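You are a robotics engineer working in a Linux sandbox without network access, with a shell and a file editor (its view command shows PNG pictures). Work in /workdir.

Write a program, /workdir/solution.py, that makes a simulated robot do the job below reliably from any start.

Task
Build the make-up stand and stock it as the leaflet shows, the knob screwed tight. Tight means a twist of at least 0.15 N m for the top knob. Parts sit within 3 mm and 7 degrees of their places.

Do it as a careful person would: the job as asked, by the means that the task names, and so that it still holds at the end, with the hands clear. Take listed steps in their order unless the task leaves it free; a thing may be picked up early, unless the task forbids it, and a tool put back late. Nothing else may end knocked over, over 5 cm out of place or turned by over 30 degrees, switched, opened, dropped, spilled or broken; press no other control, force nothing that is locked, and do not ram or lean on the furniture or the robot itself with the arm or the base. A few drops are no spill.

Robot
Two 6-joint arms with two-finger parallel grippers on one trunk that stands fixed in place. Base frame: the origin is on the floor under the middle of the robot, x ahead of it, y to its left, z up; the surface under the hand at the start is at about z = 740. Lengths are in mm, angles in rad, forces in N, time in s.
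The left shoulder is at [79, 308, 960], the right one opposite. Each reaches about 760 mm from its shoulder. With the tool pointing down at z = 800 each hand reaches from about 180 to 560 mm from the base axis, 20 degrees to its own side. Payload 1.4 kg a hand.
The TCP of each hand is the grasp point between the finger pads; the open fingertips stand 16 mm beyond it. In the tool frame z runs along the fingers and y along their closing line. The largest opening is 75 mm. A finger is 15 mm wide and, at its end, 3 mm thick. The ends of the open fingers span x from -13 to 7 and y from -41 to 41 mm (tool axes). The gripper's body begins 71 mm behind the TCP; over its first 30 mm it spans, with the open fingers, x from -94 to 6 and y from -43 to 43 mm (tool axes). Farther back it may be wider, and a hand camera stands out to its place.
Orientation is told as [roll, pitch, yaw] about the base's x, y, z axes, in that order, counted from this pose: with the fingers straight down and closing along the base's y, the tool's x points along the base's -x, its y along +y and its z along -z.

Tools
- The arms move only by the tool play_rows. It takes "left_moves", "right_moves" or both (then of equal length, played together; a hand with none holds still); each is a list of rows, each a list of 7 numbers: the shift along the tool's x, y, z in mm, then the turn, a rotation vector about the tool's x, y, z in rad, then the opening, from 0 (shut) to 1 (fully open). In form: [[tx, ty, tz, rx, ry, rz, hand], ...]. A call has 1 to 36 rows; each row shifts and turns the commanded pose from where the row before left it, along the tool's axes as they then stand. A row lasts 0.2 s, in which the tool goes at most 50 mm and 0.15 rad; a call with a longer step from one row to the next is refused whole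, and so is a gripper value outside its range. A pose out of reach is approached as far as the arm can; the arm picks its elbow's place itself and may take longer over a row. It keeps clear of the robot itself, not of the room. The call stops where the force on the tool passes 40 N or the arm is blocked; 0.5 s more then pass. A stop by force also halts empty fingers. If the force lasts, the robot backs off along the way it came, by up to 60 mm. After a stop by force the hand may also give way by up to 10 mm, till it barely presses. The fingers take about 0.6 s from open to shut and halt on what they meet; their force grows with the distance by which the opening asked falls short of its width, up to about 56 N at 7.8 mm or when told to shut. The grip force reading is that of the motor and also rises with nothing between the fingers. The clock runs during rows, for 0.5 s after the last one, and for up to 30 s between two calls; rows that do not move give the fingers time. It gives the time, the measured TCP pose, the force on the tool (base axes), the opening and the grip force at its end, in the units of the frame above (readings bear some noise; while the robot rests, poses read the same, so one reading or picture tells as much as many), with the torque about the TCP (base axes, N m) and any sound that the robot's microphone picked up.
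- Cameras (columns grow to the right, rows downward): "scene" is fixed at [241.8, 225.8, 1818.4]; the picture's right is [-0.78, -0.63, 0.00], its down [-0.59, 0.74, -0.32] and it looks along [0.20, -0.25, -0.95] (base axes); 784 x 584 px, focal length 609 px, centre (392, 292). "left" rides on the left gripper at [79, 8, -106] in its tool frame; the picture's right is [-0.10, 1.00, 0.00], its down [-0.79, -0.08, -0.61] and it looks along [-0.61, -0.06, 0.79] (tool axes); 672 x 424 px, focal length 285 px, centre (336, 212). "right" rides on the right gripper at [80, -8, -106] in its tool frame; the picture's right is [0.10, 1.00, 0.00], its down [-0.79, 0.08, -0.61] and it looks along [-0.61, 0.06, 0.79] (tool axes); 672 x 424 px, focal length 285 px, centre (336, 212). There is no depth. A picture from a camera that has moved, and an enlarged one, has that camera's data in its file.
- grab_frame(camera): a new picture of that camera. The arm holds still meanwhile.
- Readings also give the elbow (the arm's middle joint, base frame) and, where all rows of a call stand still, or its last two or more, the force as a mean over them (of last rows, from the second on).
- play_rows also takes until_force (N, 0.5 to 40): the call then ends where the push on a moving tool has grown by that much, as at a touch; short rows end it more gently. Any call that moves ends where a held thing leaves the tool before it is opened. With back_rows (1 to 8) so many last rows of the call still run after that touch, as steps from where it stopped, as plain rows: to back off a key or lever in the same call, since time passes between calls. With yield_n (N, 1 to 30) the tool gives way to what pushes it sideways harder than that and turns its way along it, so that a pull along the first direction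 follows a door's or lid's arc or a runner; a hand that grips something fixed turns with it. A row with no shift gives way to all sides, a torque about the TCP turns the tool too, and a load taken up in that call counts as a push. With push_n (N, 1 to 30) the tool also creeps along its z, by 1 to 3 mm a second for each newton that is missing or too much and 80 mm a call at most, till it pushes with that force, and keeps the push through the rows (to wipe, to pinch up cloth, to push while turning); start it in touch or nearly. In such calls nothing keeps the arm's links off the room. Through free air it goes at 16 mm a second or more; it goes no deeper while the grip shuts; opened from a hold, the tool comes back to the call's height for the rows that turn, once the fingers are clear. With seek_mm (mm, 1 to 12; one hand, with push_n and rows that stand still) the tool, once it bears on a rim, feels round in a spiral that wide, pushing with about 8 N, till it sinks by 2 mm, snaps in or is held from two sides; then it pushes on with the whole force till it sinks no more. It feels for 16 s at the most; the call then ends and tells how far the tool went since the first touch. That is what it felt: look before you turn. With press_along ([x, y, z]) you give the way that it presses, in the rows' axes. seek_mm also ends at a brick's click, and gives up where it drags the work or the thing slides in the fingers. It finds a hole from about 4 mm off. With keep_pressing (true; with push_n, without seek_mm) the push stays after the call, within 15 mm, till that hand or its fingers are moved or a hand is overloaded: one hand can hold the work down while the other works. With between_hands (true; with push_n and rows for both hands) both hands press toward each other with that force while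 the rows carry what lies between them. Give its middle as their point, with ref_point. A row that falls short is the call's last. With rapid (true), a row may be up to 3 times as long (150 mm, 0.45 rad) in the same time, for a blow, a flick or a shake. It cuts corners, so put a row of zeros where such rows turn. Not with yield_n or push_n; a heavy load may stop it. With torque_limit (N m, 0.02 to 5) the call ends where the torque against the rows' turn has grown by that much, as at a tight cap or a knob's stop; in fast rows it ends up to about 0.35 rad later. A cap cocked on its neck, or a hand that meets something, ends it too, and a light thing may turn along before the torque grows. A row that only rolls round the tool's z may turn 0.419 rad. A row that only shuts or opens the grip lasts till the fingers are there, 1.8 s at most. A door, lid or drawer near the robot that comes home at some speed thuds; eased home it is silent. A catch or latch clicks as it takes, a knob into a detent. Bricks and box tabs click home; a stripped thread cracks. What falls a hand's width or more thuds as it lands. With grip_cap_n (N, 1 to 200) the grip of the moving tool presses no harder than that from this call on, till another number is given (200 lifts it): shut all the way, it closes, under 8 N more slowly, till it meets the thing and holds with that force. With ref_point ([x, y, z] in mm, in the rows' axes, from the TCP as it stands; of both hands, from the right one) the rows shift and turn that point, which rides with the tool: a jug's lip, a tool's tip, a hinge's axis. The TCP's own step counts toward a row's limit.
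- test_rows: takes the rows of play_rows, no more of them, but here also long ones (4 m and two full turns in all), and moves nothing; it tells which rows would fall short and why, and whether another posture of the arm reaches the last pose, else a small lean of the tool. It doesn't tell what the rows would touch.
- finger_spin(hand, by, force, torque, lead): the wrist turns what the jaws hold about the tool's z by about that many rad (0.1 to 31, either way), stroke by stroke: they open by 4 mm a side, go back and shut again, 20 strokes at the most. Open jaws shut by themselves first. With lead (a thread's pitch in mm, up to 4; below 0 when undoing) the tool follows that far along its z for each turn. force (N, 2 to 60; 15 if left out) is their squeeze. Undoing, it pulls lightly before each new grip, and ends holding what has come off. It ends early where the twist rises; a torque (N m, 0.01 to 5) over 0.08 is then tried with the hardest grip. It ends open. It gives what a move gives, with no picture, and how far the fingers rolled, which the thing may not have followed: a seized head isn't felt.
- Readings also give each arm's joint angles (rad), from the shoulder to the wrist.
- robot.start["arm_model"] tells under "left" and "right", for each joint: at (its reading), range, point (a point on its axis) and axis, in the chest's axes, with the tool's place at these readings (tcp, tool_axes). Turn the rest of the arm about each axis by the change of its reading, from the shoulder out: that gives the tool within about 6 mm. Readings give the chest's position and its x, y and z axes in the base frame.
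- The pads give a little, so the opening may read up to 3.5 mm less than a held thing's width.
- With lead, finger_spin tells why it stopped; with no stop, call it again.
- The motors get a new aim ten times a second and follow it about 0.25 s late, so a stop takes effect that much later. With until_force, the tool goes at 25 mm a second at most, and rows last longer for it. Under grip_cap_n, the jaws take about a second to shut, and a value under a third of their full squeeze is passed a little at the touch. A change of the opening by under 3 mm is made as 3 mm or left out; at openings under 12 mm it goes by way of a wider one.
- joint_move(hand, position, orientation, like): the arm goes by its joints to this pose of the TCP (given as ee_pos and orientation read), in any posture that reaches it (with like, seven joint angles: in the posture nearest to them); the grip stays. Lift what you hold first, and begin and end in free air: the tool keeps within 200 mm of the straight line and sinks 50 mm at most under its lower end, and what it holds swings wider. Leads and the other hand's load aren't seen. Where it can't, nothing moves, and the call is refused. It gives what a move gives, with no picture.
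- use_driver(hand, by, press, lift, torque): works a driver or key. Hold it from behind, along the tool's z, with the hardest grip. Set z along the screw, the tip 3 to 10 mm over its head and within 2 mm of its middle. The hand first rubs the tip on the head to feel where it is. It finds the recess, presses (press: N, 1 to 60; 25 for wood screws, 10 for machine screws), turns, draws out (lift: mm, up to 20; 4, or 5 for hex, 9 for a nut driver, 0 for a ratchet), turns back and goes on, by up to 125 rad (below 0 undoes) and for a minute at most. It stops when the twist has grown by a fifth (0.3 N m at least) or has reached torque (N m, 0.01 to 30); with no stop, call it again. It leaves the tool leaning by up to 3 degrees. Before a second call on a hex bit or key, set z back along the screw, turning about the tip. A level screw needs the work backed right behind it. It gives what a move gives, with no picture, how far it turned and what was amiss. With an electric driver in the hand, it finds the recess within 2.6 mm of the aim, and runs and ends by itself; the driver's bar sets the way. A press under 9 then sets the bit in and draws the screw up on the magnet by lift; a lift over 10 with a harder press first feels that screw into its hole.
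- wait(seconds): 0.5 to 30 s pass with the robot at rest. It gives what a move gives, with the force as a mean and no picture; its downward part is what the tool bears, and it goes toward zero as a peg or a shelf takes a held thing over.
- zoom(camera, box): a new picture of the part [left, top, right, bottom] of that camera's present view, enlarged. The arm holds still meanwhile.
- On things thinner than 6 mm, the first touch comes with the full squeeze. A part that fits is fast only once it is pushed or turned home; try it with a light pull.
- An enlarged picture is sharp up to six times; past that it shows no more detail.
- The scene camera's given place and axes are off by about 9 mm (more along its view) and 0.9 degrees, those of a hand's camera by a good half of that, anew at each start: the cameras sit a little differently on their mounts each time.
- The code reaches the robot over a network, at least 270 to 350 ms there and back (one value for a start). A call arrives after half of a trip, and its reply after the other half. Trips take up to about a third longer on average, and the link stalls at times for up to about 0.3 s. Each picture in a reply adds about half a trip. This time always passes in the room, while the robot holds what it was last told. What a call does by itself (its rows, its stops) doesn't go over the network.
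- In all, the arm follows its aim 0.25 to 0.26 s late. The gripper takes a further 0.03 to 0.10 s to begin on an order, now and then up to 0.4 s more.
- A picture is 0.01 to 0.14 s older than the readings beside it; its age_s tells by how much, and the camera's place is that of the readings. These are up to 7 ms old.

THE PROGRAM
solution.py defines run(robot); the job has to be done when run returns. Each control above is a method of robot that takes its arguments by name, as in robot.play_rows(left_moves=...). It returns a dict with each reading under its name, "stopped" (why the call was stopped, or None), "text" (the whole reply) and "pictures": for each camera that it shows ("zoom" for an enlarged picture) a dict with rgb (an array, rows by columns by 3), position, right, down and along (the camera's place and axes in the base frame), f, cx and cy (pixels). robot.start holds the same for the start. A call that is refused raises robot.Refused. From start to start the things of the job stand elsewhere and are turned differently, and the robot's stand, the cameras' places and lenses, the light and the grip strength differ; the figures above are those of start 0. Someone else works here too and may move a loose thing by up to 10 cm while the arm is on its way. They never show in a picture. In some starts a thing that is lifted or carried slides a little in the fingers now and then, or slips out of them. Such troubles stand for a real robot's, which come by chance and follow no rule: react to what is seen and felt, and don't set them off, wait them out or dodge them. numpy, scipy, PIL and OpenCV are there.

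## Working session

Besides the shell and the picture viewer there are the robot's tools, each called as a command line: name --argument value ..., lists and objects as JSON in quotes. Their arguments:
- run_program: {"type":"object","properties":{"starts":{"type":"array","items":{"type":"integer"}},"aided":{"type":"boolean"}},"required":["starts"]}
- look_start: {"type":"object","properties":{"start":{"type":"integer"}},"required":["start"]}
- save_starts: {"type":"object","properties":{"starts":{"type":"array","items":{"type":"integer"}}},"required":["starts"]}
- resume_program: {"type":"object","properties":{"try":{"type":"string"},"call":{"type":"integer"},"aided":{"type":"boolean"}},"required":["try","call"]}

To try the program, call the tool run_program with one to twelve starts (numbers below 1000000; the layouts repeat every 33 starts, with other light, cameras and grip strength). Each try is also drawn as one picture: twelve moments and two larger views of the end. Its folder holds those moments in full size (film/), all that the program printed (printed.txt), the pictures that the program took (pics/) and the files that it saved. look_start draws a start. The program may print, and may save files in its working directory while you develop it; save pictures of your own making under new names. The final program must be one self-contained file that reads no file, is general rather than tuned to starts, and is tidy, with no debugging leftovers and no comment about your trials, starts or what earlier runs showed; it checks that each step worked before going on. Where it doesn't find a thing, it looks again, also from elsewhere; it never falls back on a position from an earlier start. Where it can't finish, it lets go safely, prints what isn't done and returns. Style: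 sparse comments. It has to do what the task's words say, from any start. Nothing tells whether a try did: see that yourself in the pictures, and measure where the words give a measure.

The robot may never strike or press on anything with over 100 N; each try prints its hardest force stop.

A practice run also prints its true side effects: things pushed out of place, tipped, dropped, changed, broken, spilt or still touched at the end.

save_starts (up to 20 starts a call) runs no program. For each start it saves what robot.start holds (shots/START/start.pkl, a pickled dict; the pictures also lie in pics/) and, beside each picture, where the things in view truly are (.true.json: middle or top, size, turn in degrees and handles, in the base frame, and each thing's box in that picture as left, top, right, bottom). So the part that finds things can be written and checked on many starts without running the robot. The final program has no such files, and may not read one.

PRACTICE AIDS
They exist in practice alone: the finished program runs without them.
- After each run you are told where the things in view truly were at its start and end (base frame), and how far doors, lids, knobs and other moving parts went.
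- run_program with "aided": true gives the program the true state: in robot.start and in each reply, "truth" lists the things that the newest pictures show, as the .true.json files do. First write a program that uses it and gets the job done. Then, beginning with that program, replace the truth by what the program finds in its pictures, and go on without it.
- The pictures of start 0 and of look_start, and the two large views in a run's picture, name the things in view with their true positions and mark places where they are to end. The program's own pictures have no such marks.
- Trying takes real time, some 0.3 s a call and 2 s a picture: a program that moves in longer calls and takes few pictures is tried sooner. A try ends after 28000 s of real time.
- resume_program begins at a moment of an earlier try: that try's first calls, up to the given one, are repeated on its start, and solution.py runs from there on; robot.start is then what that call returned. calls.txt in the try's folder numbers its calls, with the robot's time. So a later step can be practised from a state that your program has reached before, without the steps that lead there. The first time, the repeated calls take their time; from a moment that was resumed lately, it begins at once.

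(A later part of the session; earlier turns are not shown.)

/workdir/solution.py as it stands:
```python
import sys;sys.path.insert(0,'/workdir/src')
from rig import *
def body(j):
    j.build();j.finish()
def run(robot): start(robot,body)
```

```bash
cd /workdir && python tmp/build.py tmp/built.py && sed -n 1,620p tmp/built.py
```

```text
dups []
2581 lines; long: []
"""Builds the make-up stand, screws its knob tight and stocks it."""
from collections import Counter, namedtuple
from contextlib import suppress
from copy import copy
from functools import cached_property, lru_cache
from itertools import islice, permutations

import cv2
import numpy as np
from scipy.spatial.transform import Rotation as Rot


# ---- Poses and the arms' kinematics ----

DOWN = np.diag([-1.0, 1.0, -1.0])
UP = np.array([0.0, 0.0, 1.0])
SIDE = {"left": 1.0, "right": -1.0}
DEG = np.pi / 180


def about(axis, a):
    i, j = (axis + 1) % 3, (axis + 2) % 3
    R = np.zeros(np.shape(a) + (3, 3))
    R[..., axis, axis] = 1
    R[..., i, i] = R[..., j, j] = np.cos(a)
    R[..., j, i] = np.sin(a)
    R[..., i, j] = -R[..., j, i]
    return R


def rx(a):
    return about(0, a)


def ry(a):
    return about(1, a)


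def rz(a):
    return about(2, a)


def pose(R=None, p=(0, 0, 0)):
    R = np.eye(3) if R is None else R
    T = np.zeros(np.broadcast_shapes(R.shape[:-2], np.shape(p)[:-1]) + (4, 4))
    T[..., :3, :3], T[..., :3, 3], T[..., 3, 3] = R, p, 1
    return T


def inv(T):
    R = np.swapaxes(T[..., :3, :3], -1, -2)
    return pose(R, -(R @ T[..., :3, 3:])[..., 0])


def apply(T, pts):
    if T.ndim == 2:
        return np.asarray(pts, float) @ T[:3, :3].T + T[:3, 3]
    return np.asarray(pts, float) @ np.swapaxes(T[..., :3, :3], -1, -2) + T[..., None, :3, 3]


def expm(v):
    return Rot.from_rotvec(np.array(v)).as_matrix()


def logm(R):
    return Rot.from_matrix(R).as_rotvec()


def nudge(T, x):
    x = np.asarray(x, float)
    return T @ pose(expm(x[..., 3:]), x[..., :3])


def offset(A, B):
    D = inv(A) @ B
    return np.concatenate([D[..., :3, 3], logm(D[..., :3, :3])], -1)


def adjoint(T):
    """Turns a twist in T's own axes into the same motion in its parent's."""
    R = T[:3, :3]
    return np.block([[R, np.cross(T[:3, 3], R.T).T], [np.zeros((3, 3)), R]])


def raised(T, height):
    return pose(None, np.multiply.outer(height, UP)) @ T


def heading(T):
    return np.arctan2(T[..., 1, 0], T[..., 0, 0])


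def tilt(T):
    return np.arccos(np.clip(T[..., 2, 2], -1, 1))


def norm(v):
    return np.linalg.norm(v, axis=-1)


def wrap(a, period=2 * np.pi):
    return (a + period / 2) % period - period / 2


def tool_axes(yaw, lean):
    """Fingers leaning forward by lean from straight down, closing along a level line."""
    return rz(yaw) @ ry(-np.asarray(lean)) @ DOWN


def read_pose(reply, hand):
    r, p, y = reply[hand + "_orientation"]
    return pose(rz(y) @ ry(p) @ rx(r) @ DOWN, reply[hand + "_ee_pos"])


LOW = np.array([-2.58, -1.535, 0.035, -1.535, 0.035, -2.059])
HIGH = np.array([3.01, 2.059, 3.054, 1.535, 3.106, 2.059])
UPPER, FORE, WRIST, HAND, OFFSET = 264.0, np.hypot(245.0, 60.0), 74.0, 166.25, 44.0
CRANK = np.arctan2(60.0, 245.0)


def shoulder(hand):
    return np.array([60, 300 * SIDE[hand], 960])


def forward(hand, q):
    """Frames of the six joints' links and of the tool."""
    s, q = SIDE[hand], np.moveaxis(np.asarray(q), -1, 0)
    T1 = pose(rz(-s * q[0]), shoulder(hand))
    T2 = T1 @ pose(ry(q[1]), (20, 0, 0))
    T3 = T2 @ pose(ry(q[2] - np.pi / 2), (0, 0, UPPER))
    T4 = T3 @ pose(ry(q[3]), (245, 0, 60))
    T5 = T4 @ pose(rz(s * (q[4] - np.pi / 2)), (WRIST, 0, 0))
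    T6 = T5 @ pose(rx(-s * q[5]))
    return [T1, T2, T3, T4, T5, T6, T6 @ pose(ry(np.pi / 2), (HAND, 0, -OFFSET))]


def solve(hand, T):
    """Joint angles for tool poses (elbow up) and their least distance from a limit; below 0 is out of reach."""
    s = SIDE[hand]
    w = T[..., :3, 3] - HAND * T[..., :3, 2] - OFFSET * T[..., :3, 0] - shoulder(hand)
    turn = np.arctan2(w[..., 1], w[..., 0])
    R = rz(-turn) @ T[..., :3, :3]
    swing = np.arcsin(np.clip(R[..., 1, 2], -1, 1))
    pitch = np.arctan2(-R[..., 2, 2], R[..., 0, 2])
    roll = rz(-swing) @ ry(-pitch) @ R @ ry(-np.pi / 2)
    a = norm(w[..., :2]) - 20 - WRIST * np.cos(pitch)
    b = w[..., 2] + WRIST * np.sin(pitch)
    d = np.hypot(a, b)
    bend = np.arccos(np.clip((d * d - UPPER ** 2 - FORE ** 2) / (2 * UPPER * FORE), -1, 1))
    q1 = np.arctan2(a, b) - np.arctan2(FORE * np.sin(bend), UPPER + FORE * np.cos(bend))
    q2 = bend + CRANK
    q = np.stack([-s * turn, q1, q2, pitch - q1 - q2 + np.pi / 2, np.pi / 2 + s * swing,
                  -s * np.arctan2(roll[..., 2, 1], roll[..., 1, 1])], -1)
    return q, np.minimum(np.minimum(q - LOW, HIGH - q).min(-1) - 0.07, (UPPER + FORE - d) / 100)


# ---- Fitting shapes to pictures ----

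CHANNELS = {"light": (1 / 3, 1 / 3, 1 / 3), "green": (-1, 2, -1), "red": (1.2, -1.2, 0), "gold": (0.6, 0.6, -1.2),
            "mint": (-2.2, 2.2, 0)}
NAMES = list(CHANNELS)
CUBE = np.array([(x, y, z) for x in (-1, 1) for y in (-1, 1) for z in (-1, 1)], float)
# Ranges of brightness, red over green and green over blue.
TINTS = {"white": ((1.15, 9), (-0.1, 0.1), (-0.1, 0.1)), "pink": ((0.25, 9), (0.09, 0.6), (-0.1, 0.16)),
         "red": ((0, 1.2), (0.5, 9), (-0.2, 0.18)), "navy": ((0, 0.6), (-0.25, 0.15), (-9, -0.05)),
         "gold": ((0.2, 9), (0.04, 0.45), (0.17, 9)), "green": ((0.15, 9), (-9, -0.07), (0.03, 9))}


class View:
    """One picture with its lens; T is the camera's given pose, mask marks what the robot hides."""

    def __init__(self, pic, white=None):
        self.rgb = np.asarray(pic["rgb"])
        self.h, self.w = self.rgb.shape[:2]
        self.f = float(pic["f"])
        self.c = np.array([pic["cx"], pic["cy"]], float) - 0.5
        axes = np.array([pic["right"], pic["down"], pic["along"]], float).T
        self.T = pose(Rot.from_matrix(axes).as_matrix(), pic["position"])
        self.mask = np.zeros((self.h, self.w), np.uint8)
        img = self.rgb.astype(np.float32)
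        if white is None:
            px = img[::4, ::4].reshape(-1, 3)
            px = px[px.sum(1) >= np.median(px.sum(1))]
            white = np.median(px / (px.mean(1, keepdims=True) + 1), 0) + 1e-3
        self.white = white
        self.img = img / np.float32(white)
        small = cv2.resize(self.img.mean(2), None, fx=0.125, fy=0.125, interpolation=cv2.INTER_AREA)
        self.level = cv2.resize(cv2.GaussianBlur(small, (0, 0), 2.5), (self.w, self.h)) + 10
        self.grey = np.median(small) + 1
        self.cache = {}

    def project(self, pts):
        pts = np.asarray(pts, float)
        return pts[..., :2] / np.maximum(pts[..., 2:], 1.0) * self.f + self.c

    def ray(self, uv):
        uv = np.asarray(uv, float)
        return np.concatenate([(uv - self.c) / self.f, np.ones(uv.shape[:-1] + (1,))], -1)

    def shows(self, pts, margin=3, masked=True):
        u, v = self.project(pts).T
        ok = (pts[:, 2] > 15) & (u > margin) & (v > margin) & (u < self.w - 1 - margin) & (v < self.h - 1 - margin)
        if masked:
            ok[ok] = self.mask[v[ok].round().astype(int), u[ok].round().astype(int)] == 0
        return ok

    def cover(self, pts, grow):
        """Masks the hull of these points, widened by grow mm."""
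        pts = pts[pts[:, 2] > 10]
        if len(pts) > 2:
            hull = cv2.convexHull(np.clip(self.project(pts), -9000, 9000).astype(np.int32))
            cv2.fillConvexPoly(self.mask, hull, 1)
            cv2.polylines(self.mask, [hull], True, 1, int(2 * grow * self.f / np.median(pts[:, 2])) + 3)

    def bared(self, pts):
        """A copy in which the hull of these points is not masked."""
        view, uv = copy(self), np.clip(self.project(pts), -9000, 9000).round().astype(np.int32)
        view.mask = cv2.fillConvexPoly(self.mask.copy(), cv2.convexHull(uv), 0)
        return view

    def blot(self, pts, radii):
        for (u, v), z, r in zip(np.clip(self.project(pts), -9000, 9000), pts[:, 2], radii):
            if z > r + 5:
                cv2.circle(self.mask, (int(u), int(v)), int(r * self.f / z) + 1, 1, -1)

    def tinted(self, pixels, tint):
        r, g, b = np.moveaxis(pixels, -1, 0)
        mean = (r + g + b) / 3
        values = (mean / self.grey, (r - g) / (mean + 8), (g - b) / (mean + 8))
        return np.all([(lo < v) & (v < hi) for v, (lo, hi) in zip(values, TINTS[tint])], 0)

    def stains(self, tint, known):
        """Middles and areas of the patches of a colour, outside the hulls of the known sets of points."""
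        blank = copy(self)
        blank.mask = self.mask.copy()
        for pts in known:
            blank.cover(pts, 2)
        found = np.uint8(self.tinted(cv2.GaussianBlur(self.img, (0, 0), 1.2), tint) & (blank.mask == 0))
        found = cv2.morphologyEx(cv2.morphologyEx(found, cv2.MORPH_OPEN, np.ones((3, 3))), cv2.MORPH_CLOSE, np.ones((11, 11)))
        _, _, stats, middles = cv2.connectedComponentsWithStats(found)
        return zip(middles[1:], stats[1:, cv2.CC_STAT_AREA])

    def slopes(self, k, blur):
        if (k, blur) not in self.cache:
            img = self.img @ np.float32(CHANNELS[NAMES[k]])
            img = cv2.GaussianBlur(np.maximum(img, 0) if NAMES[k] == "mint" else img, (0, 0), blur)
            self.cache[k, blur] = cv2.merge(
                [cv2.Sobel(img, cv2.CV_32F, *d) * (blur * 2.5 / 8) / self.level for d in ((1, 0), (0, 1))])
        return self.cache[k, blur]


def sample(img, uv):
    uv = uv.astype(np.float32)
    return cv2.remap(img, uv[..., 0], uv[..., 1], cv2.INTER_LINEAR, borderMode=cv2.BORDER_CONSTANT)


def table(n, *cols):
    return np.hstack([np.broadcast_to(np.atleast_2d(c), (n, np.atleast_2d(c).shape[1])) for c in cols]).astype(float)


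class Shape:
    """Solids, and edges across which a colour channel falls (sign 1), rises (-1) or just changes (0)."""

    def __init__(self, channel="light", sign=1, period=None, soft=0.0):
        self.tubes, self.boxes, self.flanks, self.ridges = [], [], [], []
        self.marks, self.corners = np.zeros((0, 11)), np.zeros((0, 15))
        self.period, self.soft, self.rough, self.patches = period, soft, None, []
        self.ink(channel, sign)

    def ink(self, channel, sign=1):
        self.pen = (NAMES.index(channel), sign)

    def edge(self, pts, along, out, face, fillet):
        """With a second face, the edge counts only where it forms the outline."""
        if face is None:
            self.marks = np.vstack([self.marks, table(len(pts), pts, along, out, self.pen)])
        else:
            self.corners = np.vstack([self.corners, table(len(pts), pts, along, out, self.pen, face, fillet)])

    def circle(self, r, z, out=1, face=None, fillet=0.0, at=(0, 0), n=None):
        n = n or int(np.clip(r * 1.5, 24, 90))
        a = (np.arange(n) + 0.5) * 2 * np.pi / n
        u = np.c_[np.cos(a), np.sin(a), 0 * a]
        self.edge(u * r + (*at, z), np.cross(UP, u), u * out if np.isscalar(out) else out + 1e-3 * u,
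                  face and face * UP, fillet)

    def line(self, a, b, out, n=5, face=None, fillet=0.0):
        a, b = np.asarray(a, float), np.asarray(b, float)
        t = np.linspace(0.12, 0.88, n)[:, None]
        self.edge(a + t * (b - a), (b - a) / norm(b - a), out, face, fillet)

    def ridge(self, at, z0, z1, n):
        """An upright edge between two faces; it counts where both are seen."""
        self.ridges.append(table(n, at + np.linspace(z0, z1, n)[:, None] * UP, UP, at / norm(at), self.pen))

    def square(self, half, z, out=1):
        for k in range(4):
            R = rz(k * np.pi / 2)
            self.line(R @ (half, -half, z), R @ (half, half, z), R[:, 0] * out, 7)

    def tube(self, r, z0, z1, bore=0.0, at=(0, 0)):
        self.tubes.append((*at, z0, z1, r, bore))

    def cup(self, r, z, bore, at=(0, 0)):
        self.tube(r, 0, z, bore, at)
        self.circle(r, z, at=at)
        self.circle(bore, z, -1, at=at)

    def drum(self, r, z0, z1, foot=None, head=None, n=10):
        """A round solid with its flanks, and the outline of each end for which a fillet is given."""
        self.tube(r, z0, z1)
        self.flanks.append((z0 + 0.12 * (z1 - z0), z1 - 0.12 * (z1 - z0), r, self.pen, n))
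        for z, face, fillet in ((z0, -1, foot), (z1, 1, head)):
            if fillet is not None:
                self.circle(r, z, face=face, fillet=fillet, n=max(28, int(r * 1.5)))

    def box(self, middle, half, R=None):
        self.boxes.append((pose(R, middle), np.asarray(half, float)))

    def block(self, middle, half, fillet=0.0, gap=5.0, foot=True):
        """A box with its outline."""
        self.box(middle, half)
        E = np.eye(3)
        for i, j, k in ((0, 1, 2), (1, 2, 0), (2, 0, 1)):
            for a, b in ((1, 1), (1, -1), (-1, 1), (-1, -1)):
                p = middle + a * half[j] * E[j] + b * half[k] * E[k]
                if foot or p[2] >= middle[2]:
                    self.line(p - half[i] * E[i], p + half[i] * E[i], a * E[j], max(3, int(2 * half[i] / gap + 0.3)),
                              b * E[k], fillet)

    def patch(self, tint, r, z0, z1=None):
        """Colour of a round side from z0 to z1, or of a level top at z0."""
        u = rz(np.arange(16) * np.pi / 8)[:, :, 0]
        if z1 is None:
            self.patches.append((tint, np.vstack([u * r, u * r / 2]) + z0 * UP, np.tile(UP, (32, 1))))
        else:
            self.patches.append((tint, np.vstack([u * r + z * UP for z in np.linspace(z0, z1, 4)]), np.tile(u, (4, 1))))

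    @cached_property
    def bounds(self):
        """Radius and height of an upright cylinder that holds the solids."""
        rims = [(np.hypot(x, y) + r, z1) for x, y, _, z1, r, _ in self.tubes]
        for T, half in self.boxes:
            rims += [(np.hypot(x, y), z) for x, y, z in apply(T, CUBE * half)]
        return np.max(rims, 0)

    @cached_property
    def points(self):
        return np.vstack([self.marks[:, :3], self.corners[:, :3]])

    @cached_property
    def skin(self):
        pts = self.points[np.linspace(0, len(self.points) - 1, 50).astype(int)]
        return np.vstack([pts, pts * (1, 1, 0)])

    def outline(self, eye):
        """Rows of point, direction, outward, channel and sign as seen from eye, and which of them exist."""
        C = self.corners
        a, b, fillet = C[:, 6:9], C[:, 11:14], C[:, 14:]
        n = np.cross(C[:, 3:6], eye - C[:, :3] + fillet * (a + b))
        n *= np.sign((n * (a + b)).sum(1, keepdims=True)) / (norm(n)[:, None] + 1e-9)
        rows = [self.marks, np.c_[C[:, :3] + fillet * (n - a - b), C[:, 3:6], n, C[:, 9:11]]]
        for z0, z1, r, pen, count in self.flanks:
            for side in (-1, 1):
                turn = np.arctan2(eye[1], eye[0]) + side * np.arccos(min(r / (np.hypot(*eye[:2]) + 1e-9), 1.0))
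                u = rz(turn)[:, 0]
                rows.append(table(count, u * r + np.linspace(z0, z1, count)[:, None] * UP, UP, u, pen))
        rows += [ridge for ridge in self.ridges if ridge[0, 6:8] @ eye[:2] > 0.8 * norm(eye[:2])]
        E = np.vstack(rows)
        real = np.ones(len(E), bool)
        real[len(self.marks):][:len(C)] = np.minimum((n * a).sum(1), (n * b).sum(1)) > 0
        return E, real

    def hides(self, pts, eye, grow=0.0):
        d = eye - pts
        length = norm(d)
        d = d / length[:, None]
        d = np.where(np.abs(d) < 1e-9, 1e-9, d)
        hit = np.zeros(len(pts), bool)
        for T, half in self.boxes:
            p, v = (pts - T[:3, 3]) @ T[:3, :3], d @ T[:3, :3] + 1e-12
            a, b = (-half - grow - p) / v, (half + grow - p) / v
            hit |= np.minimum(np.maximum(a, b).min(1), length) - np.maximum(np.minimum(a, b).max(1), 0) > 0.4
        flat = d[:, 0] ** 2 + d[:, 1] ** 2
        for x, y, z0, z1, r, bore in self.tubes:
            p = pts[:, :2] - (x, y)
            mid = -(p * d[:, :2]).sum(1) / flat
            miss = (p * p).sum(1) - mid ** 2 * flat
            a, b = (z0 - grow - pts[:, 2]) / d[:, 2], (z1 + grow - pts[:, 2]) / d[:, 2]
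            lo, hi = np.maximum(np.minimum(a, b), 0), np.minimum(np.maximum(a, b), length)

            def chord(radius):
                w = np.sqrt(np.maximum(radius ** 2 - miss, 0) / flat)
                return np.maximum(np.minimum(hi, mid + w) - np.maximum(lo, mid - w), 0)

            hit |= chord(r + grow - 0.15) - (chord(bore - grow) if bore else 0) > 0.4
        return hit

    def distance(self, pts):
        """Signed distance from the solids."""
        best = np.full(len(pts), np.inf)
        gaps = [np.abs((pts - T[:3, 3]) @ T[:3, :3]) - half for T, half in self.boxes]
        for x, y, z0, z1, r, bore in self.tubes:
            rho = np.hypot(pts[:, 0] - x, pts[:, 1] - y)
            gaps.append(np.c_[np.maximum(rho - r, bore - rho if bore else -r), np.maximum(z0 - pts[:, 2], pts[:, 2] - z1)])
        for g in gaps:
            best = np.minimum(best, norm(np.maximum(g, 0)) + np.minimum(g.max(1), 0))
        return best


def seen_edges(view, shape, T, screens=()):
    """Edges of a shape at T (camera axes) that nothing hides."""
    eye = inv(T)[:3, 3]
    E, real = shape.outline(eye)
    E = E[real & view.shows(apply(T, E[:, :3]))]
    E = E[~shape.hides(E[:, :3], eye, -shape.soft)]
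    for other, U, grow in screens:
        if len(E):
            E = E[~other.hides(apply(inv(U) @ T, E[:, :3]), inv(U)[:3, 3], grow)]
    return E


def colour(view, shape, T, screens=()):
    """How well the picture shows the shape's colours, from 0 to 1."""
    eye, shares = inv(T)[:3, 3], []
    for tint, pts, out in shape.patches:
        P = apply(T, pts)
        ok = view.shows(P) & (((eye - pts) * out).sum(1) > 0.25 * norm(eye - pts)) & ~shape.hides(pts, eye, -1.0)
        for other, U, grow in screens:
            ok &= ~other.hides(apply(inv(U), P), inv(U)[:3, 3], grow)
        if ok.sum() >= 4:
            shares.append(view.tinted(sample(view.img, view.project(P[ok])[:, None]), tint).mean())
    return np.mean(shares) if shares else 0.5 if shape.patches else 1.0


def in_picture(view, E, T):
    P = apply(T, E[:, :3])
    uv = view.project(P)
    along = view.project(P + 0.1 * E[:, 3:6] @ T[:3, :3].T) - uv
    out = view.project(P + 0.1 * E[:, 6:9] @ T[:3, :3].T) - uv
    n = np.c_[-along[:, 1], along[:, 0]] / (norm(along)[:, None] + 1e-9)
    return P, uv, n * np.where((n * out).sum(1) < 0, -1, 1)[:, None]


def strength(view, E, n, uv, blur):
    """How much each edge shows at the pixels uv (edges by trials), from 0 to 1."""
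    out = np.zeros(uv.shape[:2], np.float32)
    for k in np.unique(E[:, 9]).astype(int):
        m = E[:, 9] == k
        g = sample(view.slopes(k, blur), uv[m])
        nx, ny, sign = (a.astype(np.float32)[:, None] for a in (n[m, 0], n[m, 1], E[m, 10]))
        fall = -(g[..., 0] * nx + g[..., 1] * ny)
        fall = np.where(sign == 0, np.abs(fall), np.maximum(fall * sign, 0))
        fall *= (fall ** 2 / (g[..., 0] ** 2 + g[..., 1] ** 2 + 1e-6)) ** 2
        out[m] = fall / (fall + 0.12)
    return out


def match(view, E, T, reach, blur):
    """For each edge the offset of the best nearby step in the picture along its normal, and its weight."""
    P, uv, n = in_picture(view, E, T)
    step = blur * 0.7
    s = np.arange(-np.ceil(reach / step) - 1, np.ceil(reach / step) + 2) * step
    g = strength(view, E, n, uv[:, None] + n[:, None] * s[:, None], blur)
    a, b, c = g[:, :-2], g[:, 1:-1], g[:, 2:]
    peak = np.where((b >= a) & (b > c), b, 0) * np.exp(-(s[1:-1] / reach) ** 2)
    i, k = np.arange(len(E)), peak.argmax(1)
    a, b, c = a[i, k], b[i, k], c[i, k]
    off = s[1:-1][k] + step * np.clip(0.5 * (a - c) / np.minimum(a - 2 * b + c, -1e-9), -0.5, 0.5)
    return P, uv, n, off, np.where(peak[i, k] > 0.05, b, 0)


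def pixel_rates(view, pts, T, n):
    """Pixels along n by which points of a shape move for each unit of its twist."""
    P = apply(T, pts)
    J = np.c_[n, -(n * P[:, :2]).sum(1) / P[:, 2]] * (view.f / P[:, 2:]) @ T[:3, :3]
    return np.c_[J, np.cross(pts, J)]


Fit = namedtuple("Fit", "T quality count info")


def fit(view, shape, T, prior, spread, screens=(), reaches=(5, 3, 2, 2)):
    """Pose of a shape (camera axes) from its edges; spread is the prior's covariance. All edges may lie a bit outward."""
    W = np.zeros((7, 7))
    W[:6, :6], W[6, 6] = np.linalg.inv(spread), (0.25 + 0.1 * view.f / T[2, 3]) ** -2
    swell = 0.0
    for reach in reaches:
        E = seen_edges(view, shape, T, screens)
        if not len(E):
            return Fit(T, 0.0, 0, np.zeros((6, 6)))
        P, uv, n, off, w = match(view, E, T, reach, 1.0 if reach <= 4 else 1.6)
        goal = uv + n * off[:, None]
        for _ in range(3):
            r = ((goal - view.project(apply(T, E[:, :3]))) * n).sum(1) - swell
            J = np.c_[pixel_rates(view, E[:, :3], T, n), np.ones(len(E))]
            k = w / (1 + (r / (0.4 * reach)) ** 2) ** 2 / (0.4 * reach) ** 2
            H = J.T @ (J * k[:, None]) + W
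            step = np.linalg.solve(H, J.T @ (k * r) + W @ np.r_[offset(T, prior), -swell])
            T, swell = nudge(T, step[:6]), swell + step[6]
    good = (np.abs(r) < 1.2 + 0.15 * view.f / P[:, 2]) & (w > 0.15)
    return Fit(T, good.mean(), len(good), (H - W)[:6, :6] - np.outer(H[6, :6], H[6, :6]) / H[6, 6])


def search(view, shape, poses, reach, screens=(), step=2.0, most=200):
    """Slides each pose over the picture by up to reach pixels; gives (score, pose), best first."""
    s = np.arange(-np.ceil(reach / step), np.ceil(reach / step) + 1) * step
    shifts = np.stack(np.meshgrid(s, s), -1).reshape(-1, 2)
    results = []
    for T in poses:
        E = seen_edges(view, shape, T, screens)
        if len(E) < 8:
            continue
        E = E[np.linspace(0, len(E) - 1, min(len(E), most)).astype(int)]
        P, uv, n = in_picture(view, E, T)
        score = strength(view, E, n, uv[:, None] + shifts, max(1.0, 0.6 * step)).sum(0) / (len(E) + 6)
        k = score.argmax()
        centre = P.mean(0)
        moved = T.copy()
        moved[:3, 3] += view.ray(view.project(centre) + shifts[k]) * centre[2] - centre
        results.append((float(score[k]), moved))
    return sorted(results, key=lambda r: -r[0])


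def register(view, shape, prior, spread, screens=(), grain=2.0):
    """Fits a shape after trying out the shifts, and the two other motions, that its spread allows."""
    E = seen_edges(view, shape, prior, screens)
    if len(E) < 10:
        return Fit(prior, 0.0, 0, np.zeros((6, 6)))
    values, axes = np.linalg.eigh(spread)
    L = axes * np.sqrt(np.maximum(values, 0))
    _, _, n = in_picture(view, E, prior)
    du, dv = (pixel_rates(view, E[:, :3], prior, np.tile(e, (len(E), 1))) @ L for e in np.eye(2))
    reach = 3 * max(norm(du.mean(0)), norm(dv.mean(0)))
    _, sizes, ways = np.linalg.svd((n[:, :1] * (du - du.mean(0)) + n[:, 1:] * (dv - dv.mean(0))) / np.sqrt(len(E)), False)
    counts = np.minimum((2.5 * sizes[:2] / (1.5 * grain) + 0.3).astype(int), (8, 2))
    starts = [prior]
    if reach > 4 or counts.any():
        grid = np.stack(np.meshgrid(*(np.arange(-k, k + 1) * 2.5 / (k + 0.5) for k in counts)), -1).reshape(-1, 2)
        found = search(view, shape, nudge(prior, grid @ ways[:2] @ L.T), min(reach, 120), screens, max(grain, reach / 22))
        starts = [T for score, T in found[:3] if score > 0.85 * found[0][0]] or starts
    if shape.ridges:
        steps = min(int(2.5 * np.sqrt(spread[5, 5]) / 0.13 + 0.5), 6)
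        starts = starts[0] @ pose(rz(np.arange(-steps, steps + 1) * 0.13))
    fits = [fit(view, shape, T, prior, spread, screens, (7, 5, 3, 2, 2) if reach > 20 else (5, 3, 2, 2)) for T in starts]
    return max(fits, key=lambda f: f.quality - 0.004 * surprise(offset(prior, f.T), spread))


def surprise(x, spread):
    return x @ np.linalg.solve(spread, x)


def scan(view, shape, camera, low, high, z, yaws=(0.0,), step=2.0, most=90):
    """Tries a shape all over a level rectangle; gives (score, pose in the world), best first."""
    V, results = inv(camera), []
    blocks = [(np.asarray(low, float), np.asarray(high, float))]
    while blocks:
        low, high = blocks.pop()
        middle = np.r_[(low + high) / 2, z]
        far = norm(middle - camera[:3, 3])
        k = (high - low).argmax()
        if high[k] - low[k] > max(0.16 * far, 30):
            blocks += [(low, np.where(np.arange(2) == k, middle[:2], high)), (np.where(np.arange(2) == k, middle[:2], low), high)]
            continue
        pitch = max(step * far / view.f, 2.0)
        xs, ys = (np.arange(a + pitch / 2, b + pitch / 2, pitch) for a, b in zip(low, high))
        grid = np.stack(np.meshgrid(xs, ys, [z], indexing="ij"), -1).reshape(-1, 3)
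        shifts = ((grid - middle) @ V[:3, :3].T).astype(np.float32)
        for yaw in yaws:
            T = V @ pose(rz(yaw), middle)
            E, real = shape.outline(inv(T)[:3, 3])
            E = E[real & (apply(T, E[:, :3])[:, 2] > 20)]
            E = E[~shape.hides(E[:, :3], inv(T)[:3, 3], -shape.soft)]
            if len(E) < 8 or not view.shows(apply(T, E[:, :3]), -60, False).any():
                continue
            E = E[np.linspace(0, len(E) - 1, min(len(E), most)).astype(int)]
            P, _, n = in_picture(view, E, T)
            uv = view.project(P[:, None] + shifts)
            clear, blur = sample(1 - view.mask, uv), min(round(0.6 * pitch * view.f / far, 0), 3.0)
            score = (strength(view, E, n, uv, blur) * clear).sum(0) / (0.7 * clear.sum(0) + 0.3 * len(E))
            score = score.reshape(len(xs), len(ys)).astype(np.float32)
            peaks = np.flatnonzero(score >= cv2.dilate(score, np.ones((7, 7), np.uint8)))
            for i in peaks[np.argsort(-score.flat[peaks])][:4]:
                results.append((float(score.flat[i]), pose(rz(yaw), grid[i])))
    return sorted(results, key=lambda r: -r[0])


# ---- The things and the gripper ----

TABLE = 740.0
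QUARTER = np.pi / 2


def large_tier(detail=True):
    s = Shape(period=QUARTER if detail else None)
    s.tube(88, 0, 4)
    s.cup(88, 20, 84)
    if not detail:
        return s
    s.rough = large_tier(False)
    s.box((0, 0, 10), (13, 13, 10))
    s.square(12.8, 20.3)
    s.square(6.4, 20.3, -1)
    for k in range(4):
        R = rz(k * QUARTER)
        s.cup(23.1, 9, 20.15, (R @ rz(np.pi / 4) @ (56, 0, 0))[:2])
        for a, b in ((13, 26.2), (67.7, 84)):
            for side in (-1, 1):
                s.box(R @ ((a + b) / 2, side * 4.7, 9), ((b - a) / 2, 1.8, 9), R)
                s.line(R @ (a, side * 6.6, 20.4), R @ (b, side * 6.6, 20.4), R[:, 1] * side, 4)
                s.line(R @ (a, side * 2.9, 17.9), R @ (b, side * 2.9, 17.9), -R[:, 1] * side, 4)
    return s


def small_tier(detail=True):
    s = Shape(period=QUARTER if detail else None)
    s.tube(73, 0, 4)
    s.circle(73, 4)
    if not detail:
        return s
```

```bash
cd /workdir && sed -n 1,345p src/job.py
```

```text
from collections import Counter
from itertools import islice

from arm import *

ORDER = ["large tier", "panel", "jar", "small tier", "knob", "varnish", "lipstick"]
TOLERANCE = {"jar": 1.5, "varnish": 1.4, "lipstick": 1.0, "knob": 1.1, "panel": 1.3}
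NUDGED = np.array([0.6, 0.6, 0, 0, 0, 0.006])
SLIP = np.array([0.8, 0.2, 0.8, 0.008, 0.03, 0.008])
KNOB_GAP = 52


class DeadEnd(Trouble):
    pass


class Fitting:
    """Brings a held thing down into a seat, and watches both with the hand's camera."""

    def __init__(self, job, arm, thing, seat, rest):
        self.job, self.world, self.arm, self.thing, self.seat, self.rest = job, job.world, arm, thing, seat, rest
        self.bias = TIPPED if seat.tipped else pose()

    def aim(self, height, x=0.0, y=0.0, turn=0.0):
        return self.seat.pose() @ pose(rz(turn), (x, y, height)) @ self.bias @ self.rest @ inv(self.thing.T)

    def miss(self):
        return offset(self.seat.pose(), self.thing.pose() @ inv(self.bias @ self.rest))

    def height(self, x=0.0):
        miss = self.miss()
        return miss[2] - x * miss[4]

    def off_line(self):
        """Sideways miss, tilt and, where it matters, the turn, in mm."""
        x, shape = self.miss(), self.thing.shape
        return max(norm(x[:2]), abs(x[5]) * 35 if shape.period else 0, norm(x[3:5]) * 25)

    def look(self, whole=False):
        thing, parent = self.thing, self.seat.parent
        if not self.job.holds(self.arm):
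            raise Trouble("it slipped out")
        around = np.vstack([apply(thing.pose(), thing.shape.skin * 1.15), apply(self.seat.pose(), CUBE * (40, 40, 12))])
        view = self.world.picture(self.arm.name, None if whole else around)
        if parent and parent.kind == "rack":
            parent.loosen(4 * NUDGED)
        near = [t for t in self.world.things if parent and t.rides(parent.root()) and t.shape.bounds[0] > 60]
        seen = self.world.look(view, None if whole else [thing] + near)
        self.job.say("look", thing in seen, any(t in seen for t in near), self.miss()[:3], np.degrees(self.miss()[3:]))
        if parent and parent.shape.rough and parent.missed > 2:
            raise Trouble("the stand is not where it was")

    def look_again(self):
        """After a touch both may have moved a little."""
        self.thing.loosen(SLIP, inv(self.thing.T))
        if self.seat.parent:
            self.seat.parent.root().loosen(NUDGED)
        self.look()

    def line_up(self, top):
        """The joints stick, so each correction is made by coming down anew."""
        for k, more in enumerate((0, 0, 0, 0.1, 0.2, 0.4, 0.7, 1.2)):
            tolerance = more + (TOLERANCE.get(self.thing.kind, 0.8) if self.seat.parent else 4)
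            self.arm.trim(1.0 if k < 2 else 0.55)
            self.arm.slide(self.aim(top + 14), self.aim(top + 5), pace=5, still=2)
            if self.off_line() < tolerance + 0.7 or k == 1:
                self.look()
                if self.off_line() < tolerance and self.height() > top + 1:
                    return

    def sink(self, height, lag, free, *shift, corner=0.0):
        """Goes down till the thing, or a corner of it, is below a height; False if it is held up."""
        for extra in (1, 3.5, 6.5) if self.thing.kind == "panel" else (3, 6.5):
            self.arm.slide(self.aim(height - lag - extra, *shift), pace=3, still=1)
            self.look_again()
            if self.height(corner) < height:
                return True
            if self.arm.push > free + 4:
                break
        return False

    def stir(self, height):
        """Feels about for the opening in widening circles."""
        a = np.linspace(0, 5 * np.pi, 26)
        turn = 3 * DEG * np.sin(1.7 * a) * bool(self.thing.shape.period)
        self.arm.slide(*(self.aim(height, r * np.cos(b), r * np.sin(b), t) for r, b, t in zip(1.5 + a / 5, a, turn)),
                       self.aim(height), pace=14)

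    def wedge(self, lag, free):
        """A tipped panel has its outer corner in. Pushed against the rim, its inner one clears the hub."""
        shift = np.zeros(2)
        for turn in np.array([0, 0, 1, -1]) * DEG:
            shift += np.clip(4.5 - self.miss()[0], 1, 4.5), -0.5 * self.miss()[1]
            self.arm.sidestep(self.aim(9.7, *shift, turn), lag)
            self.job.say("wedge", shift, self.miss()[:3])
            if self.sink(5.3, lag, free, *shift, turn, corner=-34.5):
                return True
            if self.height() > self.seat.mouth - 3 or self.miss()[0] > 6 or shift[0] > 10:
                break
        return False

    def enter(self, top):
        """A panel that is held up is tried a little to either side, a tier a little turned; other things feel about."""
        panel, bias, turned = self.thing.kind == "panel", self.bias, 0
        for attempt, side in enumerate((0, 0, 1, -1, 2, -2)):
            self.bias = pose(None, (0, 1.2 * side * panel, 0)) @ bias
            if "tier" in self.thing.kind and top < self.seat.mouth:
                self.world.turn_post((side - turned) * 7 * DEG)
                turned = side
            self.line_up(top)
            lag, free, past = np.clip(self.height() - top - 5, -3, 3), self.arm.push, max(top - 5, 2)
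            inside = self.sink(past, lag, free)
            if not inside and not panel and (attempt or self.thing.shape.period):
                self.job.say("blocked")
                self.stir(top - 4 - lag)
                self.look_again()
                inside = self.height() < past + 2.5 and self.sink(past, lag, free)
            self.bias = bias
            if inside and (not self.seat.tipped or self.wedge(lag, free)):
                return
            self.job.say("again")
            self.arm.slide(self.aim(top + 14), self.aim(top + 7), pace=5, still=1)
        self.world.turn_post(-turned * 7 * DEG)
        raise Trouble("it does not go in")

    def thread(self):
        """Sets the knob on its stud and turns it till the thread has it."""
        for attempt in range(4):
            self.line_up(self.seat.mouth)
            low = 6 - np.clip(self.height() - self.seat.mouth - 5, -3, 3)
            self.arm.slide(self.aim(low + 1), pace=3, still=1)
            if attempt:
                self.stir(low + 1)
            self.arm.slide(*(self.aim(low, turn=a) for a in FIRST_TURN), pace=14, still=1)
            self.look_again()
            if self.height() < 9.7:
                return
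            self.job.say("blocked")
            self.arm.slide(*(self.aim(low + 3, turn=a) for a in FIRST_TURN[::-1]), self.aim(low + 3), pace=14)
            self.arm.slide(self.aim(self.seat.mouth + 14), self.aim(self.seat.mouth + 7), pace=5, still=1)
        raise Trouble("it does not go on")

    def lower(self):
        """A tier held by its rim jams when it tips toward the hand, so it is tipped slightly away."""
        free, step, jams = self.arm.push, 10, 0
        reach = (self.rest @ inv(self.thing.T))[:3, 3] * (1, 1, 0)
        self.bias = pose(expm(np.cross(reach, UP) / 86 * 0.8 * DEG * (norm(reach) > 60)))
        while self.height() > 13:
            height = max(self.height() - step, 7)
            self.arm.slide(self.aim(height), pace=3)
            step = 16
            if self.height() > 50 or self.arm.push > free + 3:
                self.look_again()
            if self.height() > min(height + 6, height + step - 2) or self.arm.push > free + 6:
                step, jams = 8, jams + 1
                self.job.say("jam")
                if jams > 5:
                    raise Trouble("it sticks")
                for _ in range(2):
                    self.arm.slide(self.aim(self.height() + 3), pace=3, still=1)
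                    self.look_again()
        self.bias = pose()
        for height in (-1.5, -4):
            if self.height() > 1 and self.arm.push < free + 5:
                self.arm.slide(self.aim(height), pace=3, still=1)
        if self.height() > 3:
            self.look_again()
        if self.height() > 6:
            raise Trouble("it does not go down")


class Screwing:
    """Turns the knob in strokes. It is tight when it drags the whole stand round, which takes about 0.3 N m."""

    def __init__(self, job):
        self.job, self.world = job, job.world
        self.knob, self.tier, self.base = (job.world.one(kind) for kind in ("knob", "small tier", "base"))
        choices = [(job.plan.sweep(self.knob, name, grasp), name, grasp) for name in SIDE for grasp in GRASPS["knob"]]
        self.angles, name, self.grasp = max(choices, key=lambda c: min(len(c[0]), 37) + 4 * c[2].merit - 99 * (len(c[0]) < 8))
        if len(self.angles) < 8:
            raise Trouble("no hand can turn the knob")
        self.arm, self.pace = job.arms[name], 42 + 6 * max(self.grasp.merit, -3)

    def height(self):
        return self.knob.within(self.base)[0][2, 3] - 120

    def aim(self, angle, down=0.0):
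        return pose(rz(angle), apply(self.base.pose(), (120 + self.height() - down) * UP)) @ self.grasp.T

    def look(self, turn):
        """Gives the angle by which the stand has gone round clockwise."""
        before = heading(self.base.pose())
        self.base.loosen((1.5, 1.5, 0, 0, 0, turn))
        self.knob.loosen((0.1, 0.1, 0.6, 0, 0, 0))
        view = self.world.picture(self.arm.name, apply(self.tier.pose(), CUBE * (70, 70, 30) + 30 * UP))
        self.world.look(view, [self.tier, self.knob])
        self.job.say("knob h %.2f" % self.height(), self.base.pose()[:2, 3], "%.1f" % np.degrees(heading(self.base.pose())), "twist", self.arm.twist)
        return wrap(before - heading(self.base.pose()), QUARTER)

    def stroke(self):
        """Near the end it goes in short parts. True if the stand came along."""
        arm, angles, dragged = self.arm, self.angles, 0.0
        arm.trim(0.4)
        arm.slide(self.aim(angles[0]), still=1)
        arm.grip(0)
        if not 24 < arm.hand.gap < 32:
            raise Trouble("the grip on the knob is amiss")
        if self.height() > 2.6:
            arm.slide(*(self.aim(a, 1) for a in angles[::2]), pace=self.pace)
            return False
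        for part in np.array_split(angles, len(angles) // 5):
            arm.slide(*(self.aim(a, 1.5) for a in part), pace=self.pace)
            if arm.twist > 0.17 or dragged > 4 * DEG:
                dragged += self.look(0.2)
            if dragged > 14 * DEG or arm.twist > 0.65 and self.height() < 1.6:
                return True
        return False

    def run(self):
        arm, job, heights = self.arm, self.job, []
        job.go(arm, backed(self.aim(self.angles[0]), SHORT_BACK), KNOB_GAP)
        self.world.look(self.world.picture(arm.name))
        arm.trim()
        arm.slide(self.aim(self.angles[0]), pace=8, still=2)
        self.look(0.01)
        while len(heights) < 16 or self.height() < heights[-16] - 0.8:
            job.mark()
            heights.append(self.height())
            if self.knob.missed > 1:
                self.world.lose(self.knob)
                raise Trouble("the knob is gone")
            tight = self.stroke()
            arm.grip(KNOB_GAP)
            if not tight:
                arm.slide(*(self.aim(a) for a in self.angles[::-2]), pace=self.pace + 5, still=2)
                tight = abs(self.look(0.25)) > 20 * DEG
            if tight:
                arm.withdraw(backed(arm.pose(), SHORT_BACK), 9)
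                arm.synced = False
                self.look(0.05)
                if self.height() < 3:
                    return
                break
        raise Trouble("the knob does not go down")


class Job:
    def __init__(self, robot):
        self.world = World(robot)
        self.plan = Planner(self.world)
        self.arms = {name: Arm(self.world, name) for name in SIDE}
        self.rests = {name: self.resting_places(name) for name in SIDE}
        self.busy, self.seats, self.examined, self.tight = set(SIDE), {}, [], False

    def say(self, *words):
        pass

    def mark(self):
        pass

    def resting_places(self, name):
        """Poses beside the table, first those that hide least of it from the fixed camera."""
        eye, s = self.world.eyes["scene"].pose()[:3, 3], SIDE[name]
        rays = np.mgrid[300:760:50, -500:501:50, 770:771].reshape(3, -1).T - eye
        rays /= norm(rays)[:, None]

        def hidden(T):
            pts, radii = link_balls(forward(name, solve(name, T)[0]))
            along = rays @ (pts - eye).T
            return (((pts - eye) ** 2).sum(1) - along ** 2 < (radii + 10) ** 2).any(1).sum()

        return sorted((pose(tool_axes(s * a, 0), shoulder(name) + rz(s * a) @ (r, 0, 30))
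                       for r in (230, 280) for a in np.array([45, 65, 85, 105]) * DEG if r * np.sin(a) < 265), key=hidden)

    def held(self, arm):
        return [t for t in self.world.things if t.rides(arm.hand.tool)]

    def holds(self, arm):
        return bool(self.held(arm)) and arm.hand.gap > max(arm.grasp.width - 12, 1.5)

    def load(self, arm):
        return np.vstack([np.zeros((0, 3))] + [apply(t.within(arm.hand.tool)[0], t.shape.skin) for t in self.held(arm)])

    def go(self, arm, T, gap=None, short=False):
        """Takes the hand through free air to T, with the other one out of the way."""
        for name in self.busy - {arm.name}:
            self.park(self.arms[name])
        self.busy.add(arm.name)
        arm.sync()
        arm.lead = np.zeros(6)
        self.fly(arm, T, gap, short)

    def fly(self, arm, T, gap=None, short=False):
        """With short, it stops before the way gets narrow."""
        held, load = self.held(arm), self.load(arm)
        widest = round(max(arm.hand.gap, gap or 0))
        goal, margin = solve(arm.name, T)
        way = self.plan.route(arm.name, solve(arm.name, arm.pose())[0], goal, widest, held, load) if margin > -0.06 else None
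        if way is None:
            raise Trouble("no free way")
        clear = self.plan.room(arm.name, way, widest, held, load)
        end = max(np.flatnonzero(clear > 14), default=0) + 1 if short else len(way)
        arm.gap = arm.gap if gap is None else float(np.clip(gap, 0, 75))
        if end > 1:
            arm.follow(way[:end], clear[:end])

    def park(self, arm):
        if arm.name in self.busy:
            arm.sync()
            self.fly(arm, self.rests[arm.name][0])
            self.busy.discard(arm.name)

    def overlook(self, name, point, height, gap=12, side=0.0):
        """Brings the hand's camera this high above a point, to look at it from behind or from a side; False if it can't."""
        arm, out = self.arms[name], rz(side) @ (point - shoulder(name)) * (1, 1, 0)
        for lean in np.array([15, 28, 40, 50]) * DEG:
            T = pose(tool_axes(np.arctan2(out[1], out[0]), lean))
            eye = point + height * (UP - np.tan(lean + 0.38) * out / norm(out))
            T[:3, 3] = eye - (T @ arm.hand.eye.T)[:3, 3]
            q, margin = solve(name, T)
            if margin > 0.1 and self.plan.room(name, q[None], gap)[0] > 35:
                with suppress(Trouble):
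                    self.go(arm, T, gap)
                    return True
        return False

    def circle(self, point, sides):
        """Brings a hand's camera to up to three sides of a point in turn, and yields the hand's name."""
        hands = sorted(SIDE, key=lambda name: (name not in self.busy, -SIDE[name] * point[1]))
        return islice((name for name in hands for side in sides
                       if any(self.overlook(name, point, height, 75, side) for height in (190, 250))), 3)

    def inspect(self, name, point, height):
        """Looks at a part of the table for whatever is missing."""
        world = self.world
        if not self.overlook(name, np.asarray(point, float), height):
            return False
        view = world.picture(name)
        world.look(view)
        dropped = [t for t in world.things if t.lost and t.kind in STAINS]
        upright = [kind for kind in COUNTS if "tier" in kind or all(t.kind != kind for t in dropped)]
        world.discover([(view, (210, -620), (830, 620))], upright)
        for thing, places in [(t, world.clues(view, t, np.r_[t.middle()[:2], TABLE + 15])) for t in dropped if t.lost]:
            for place in places[:2]:
                if thing.lost and all(norm(place - p) > 40 for kind, p in self.examined if kind == thing.kind):
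```

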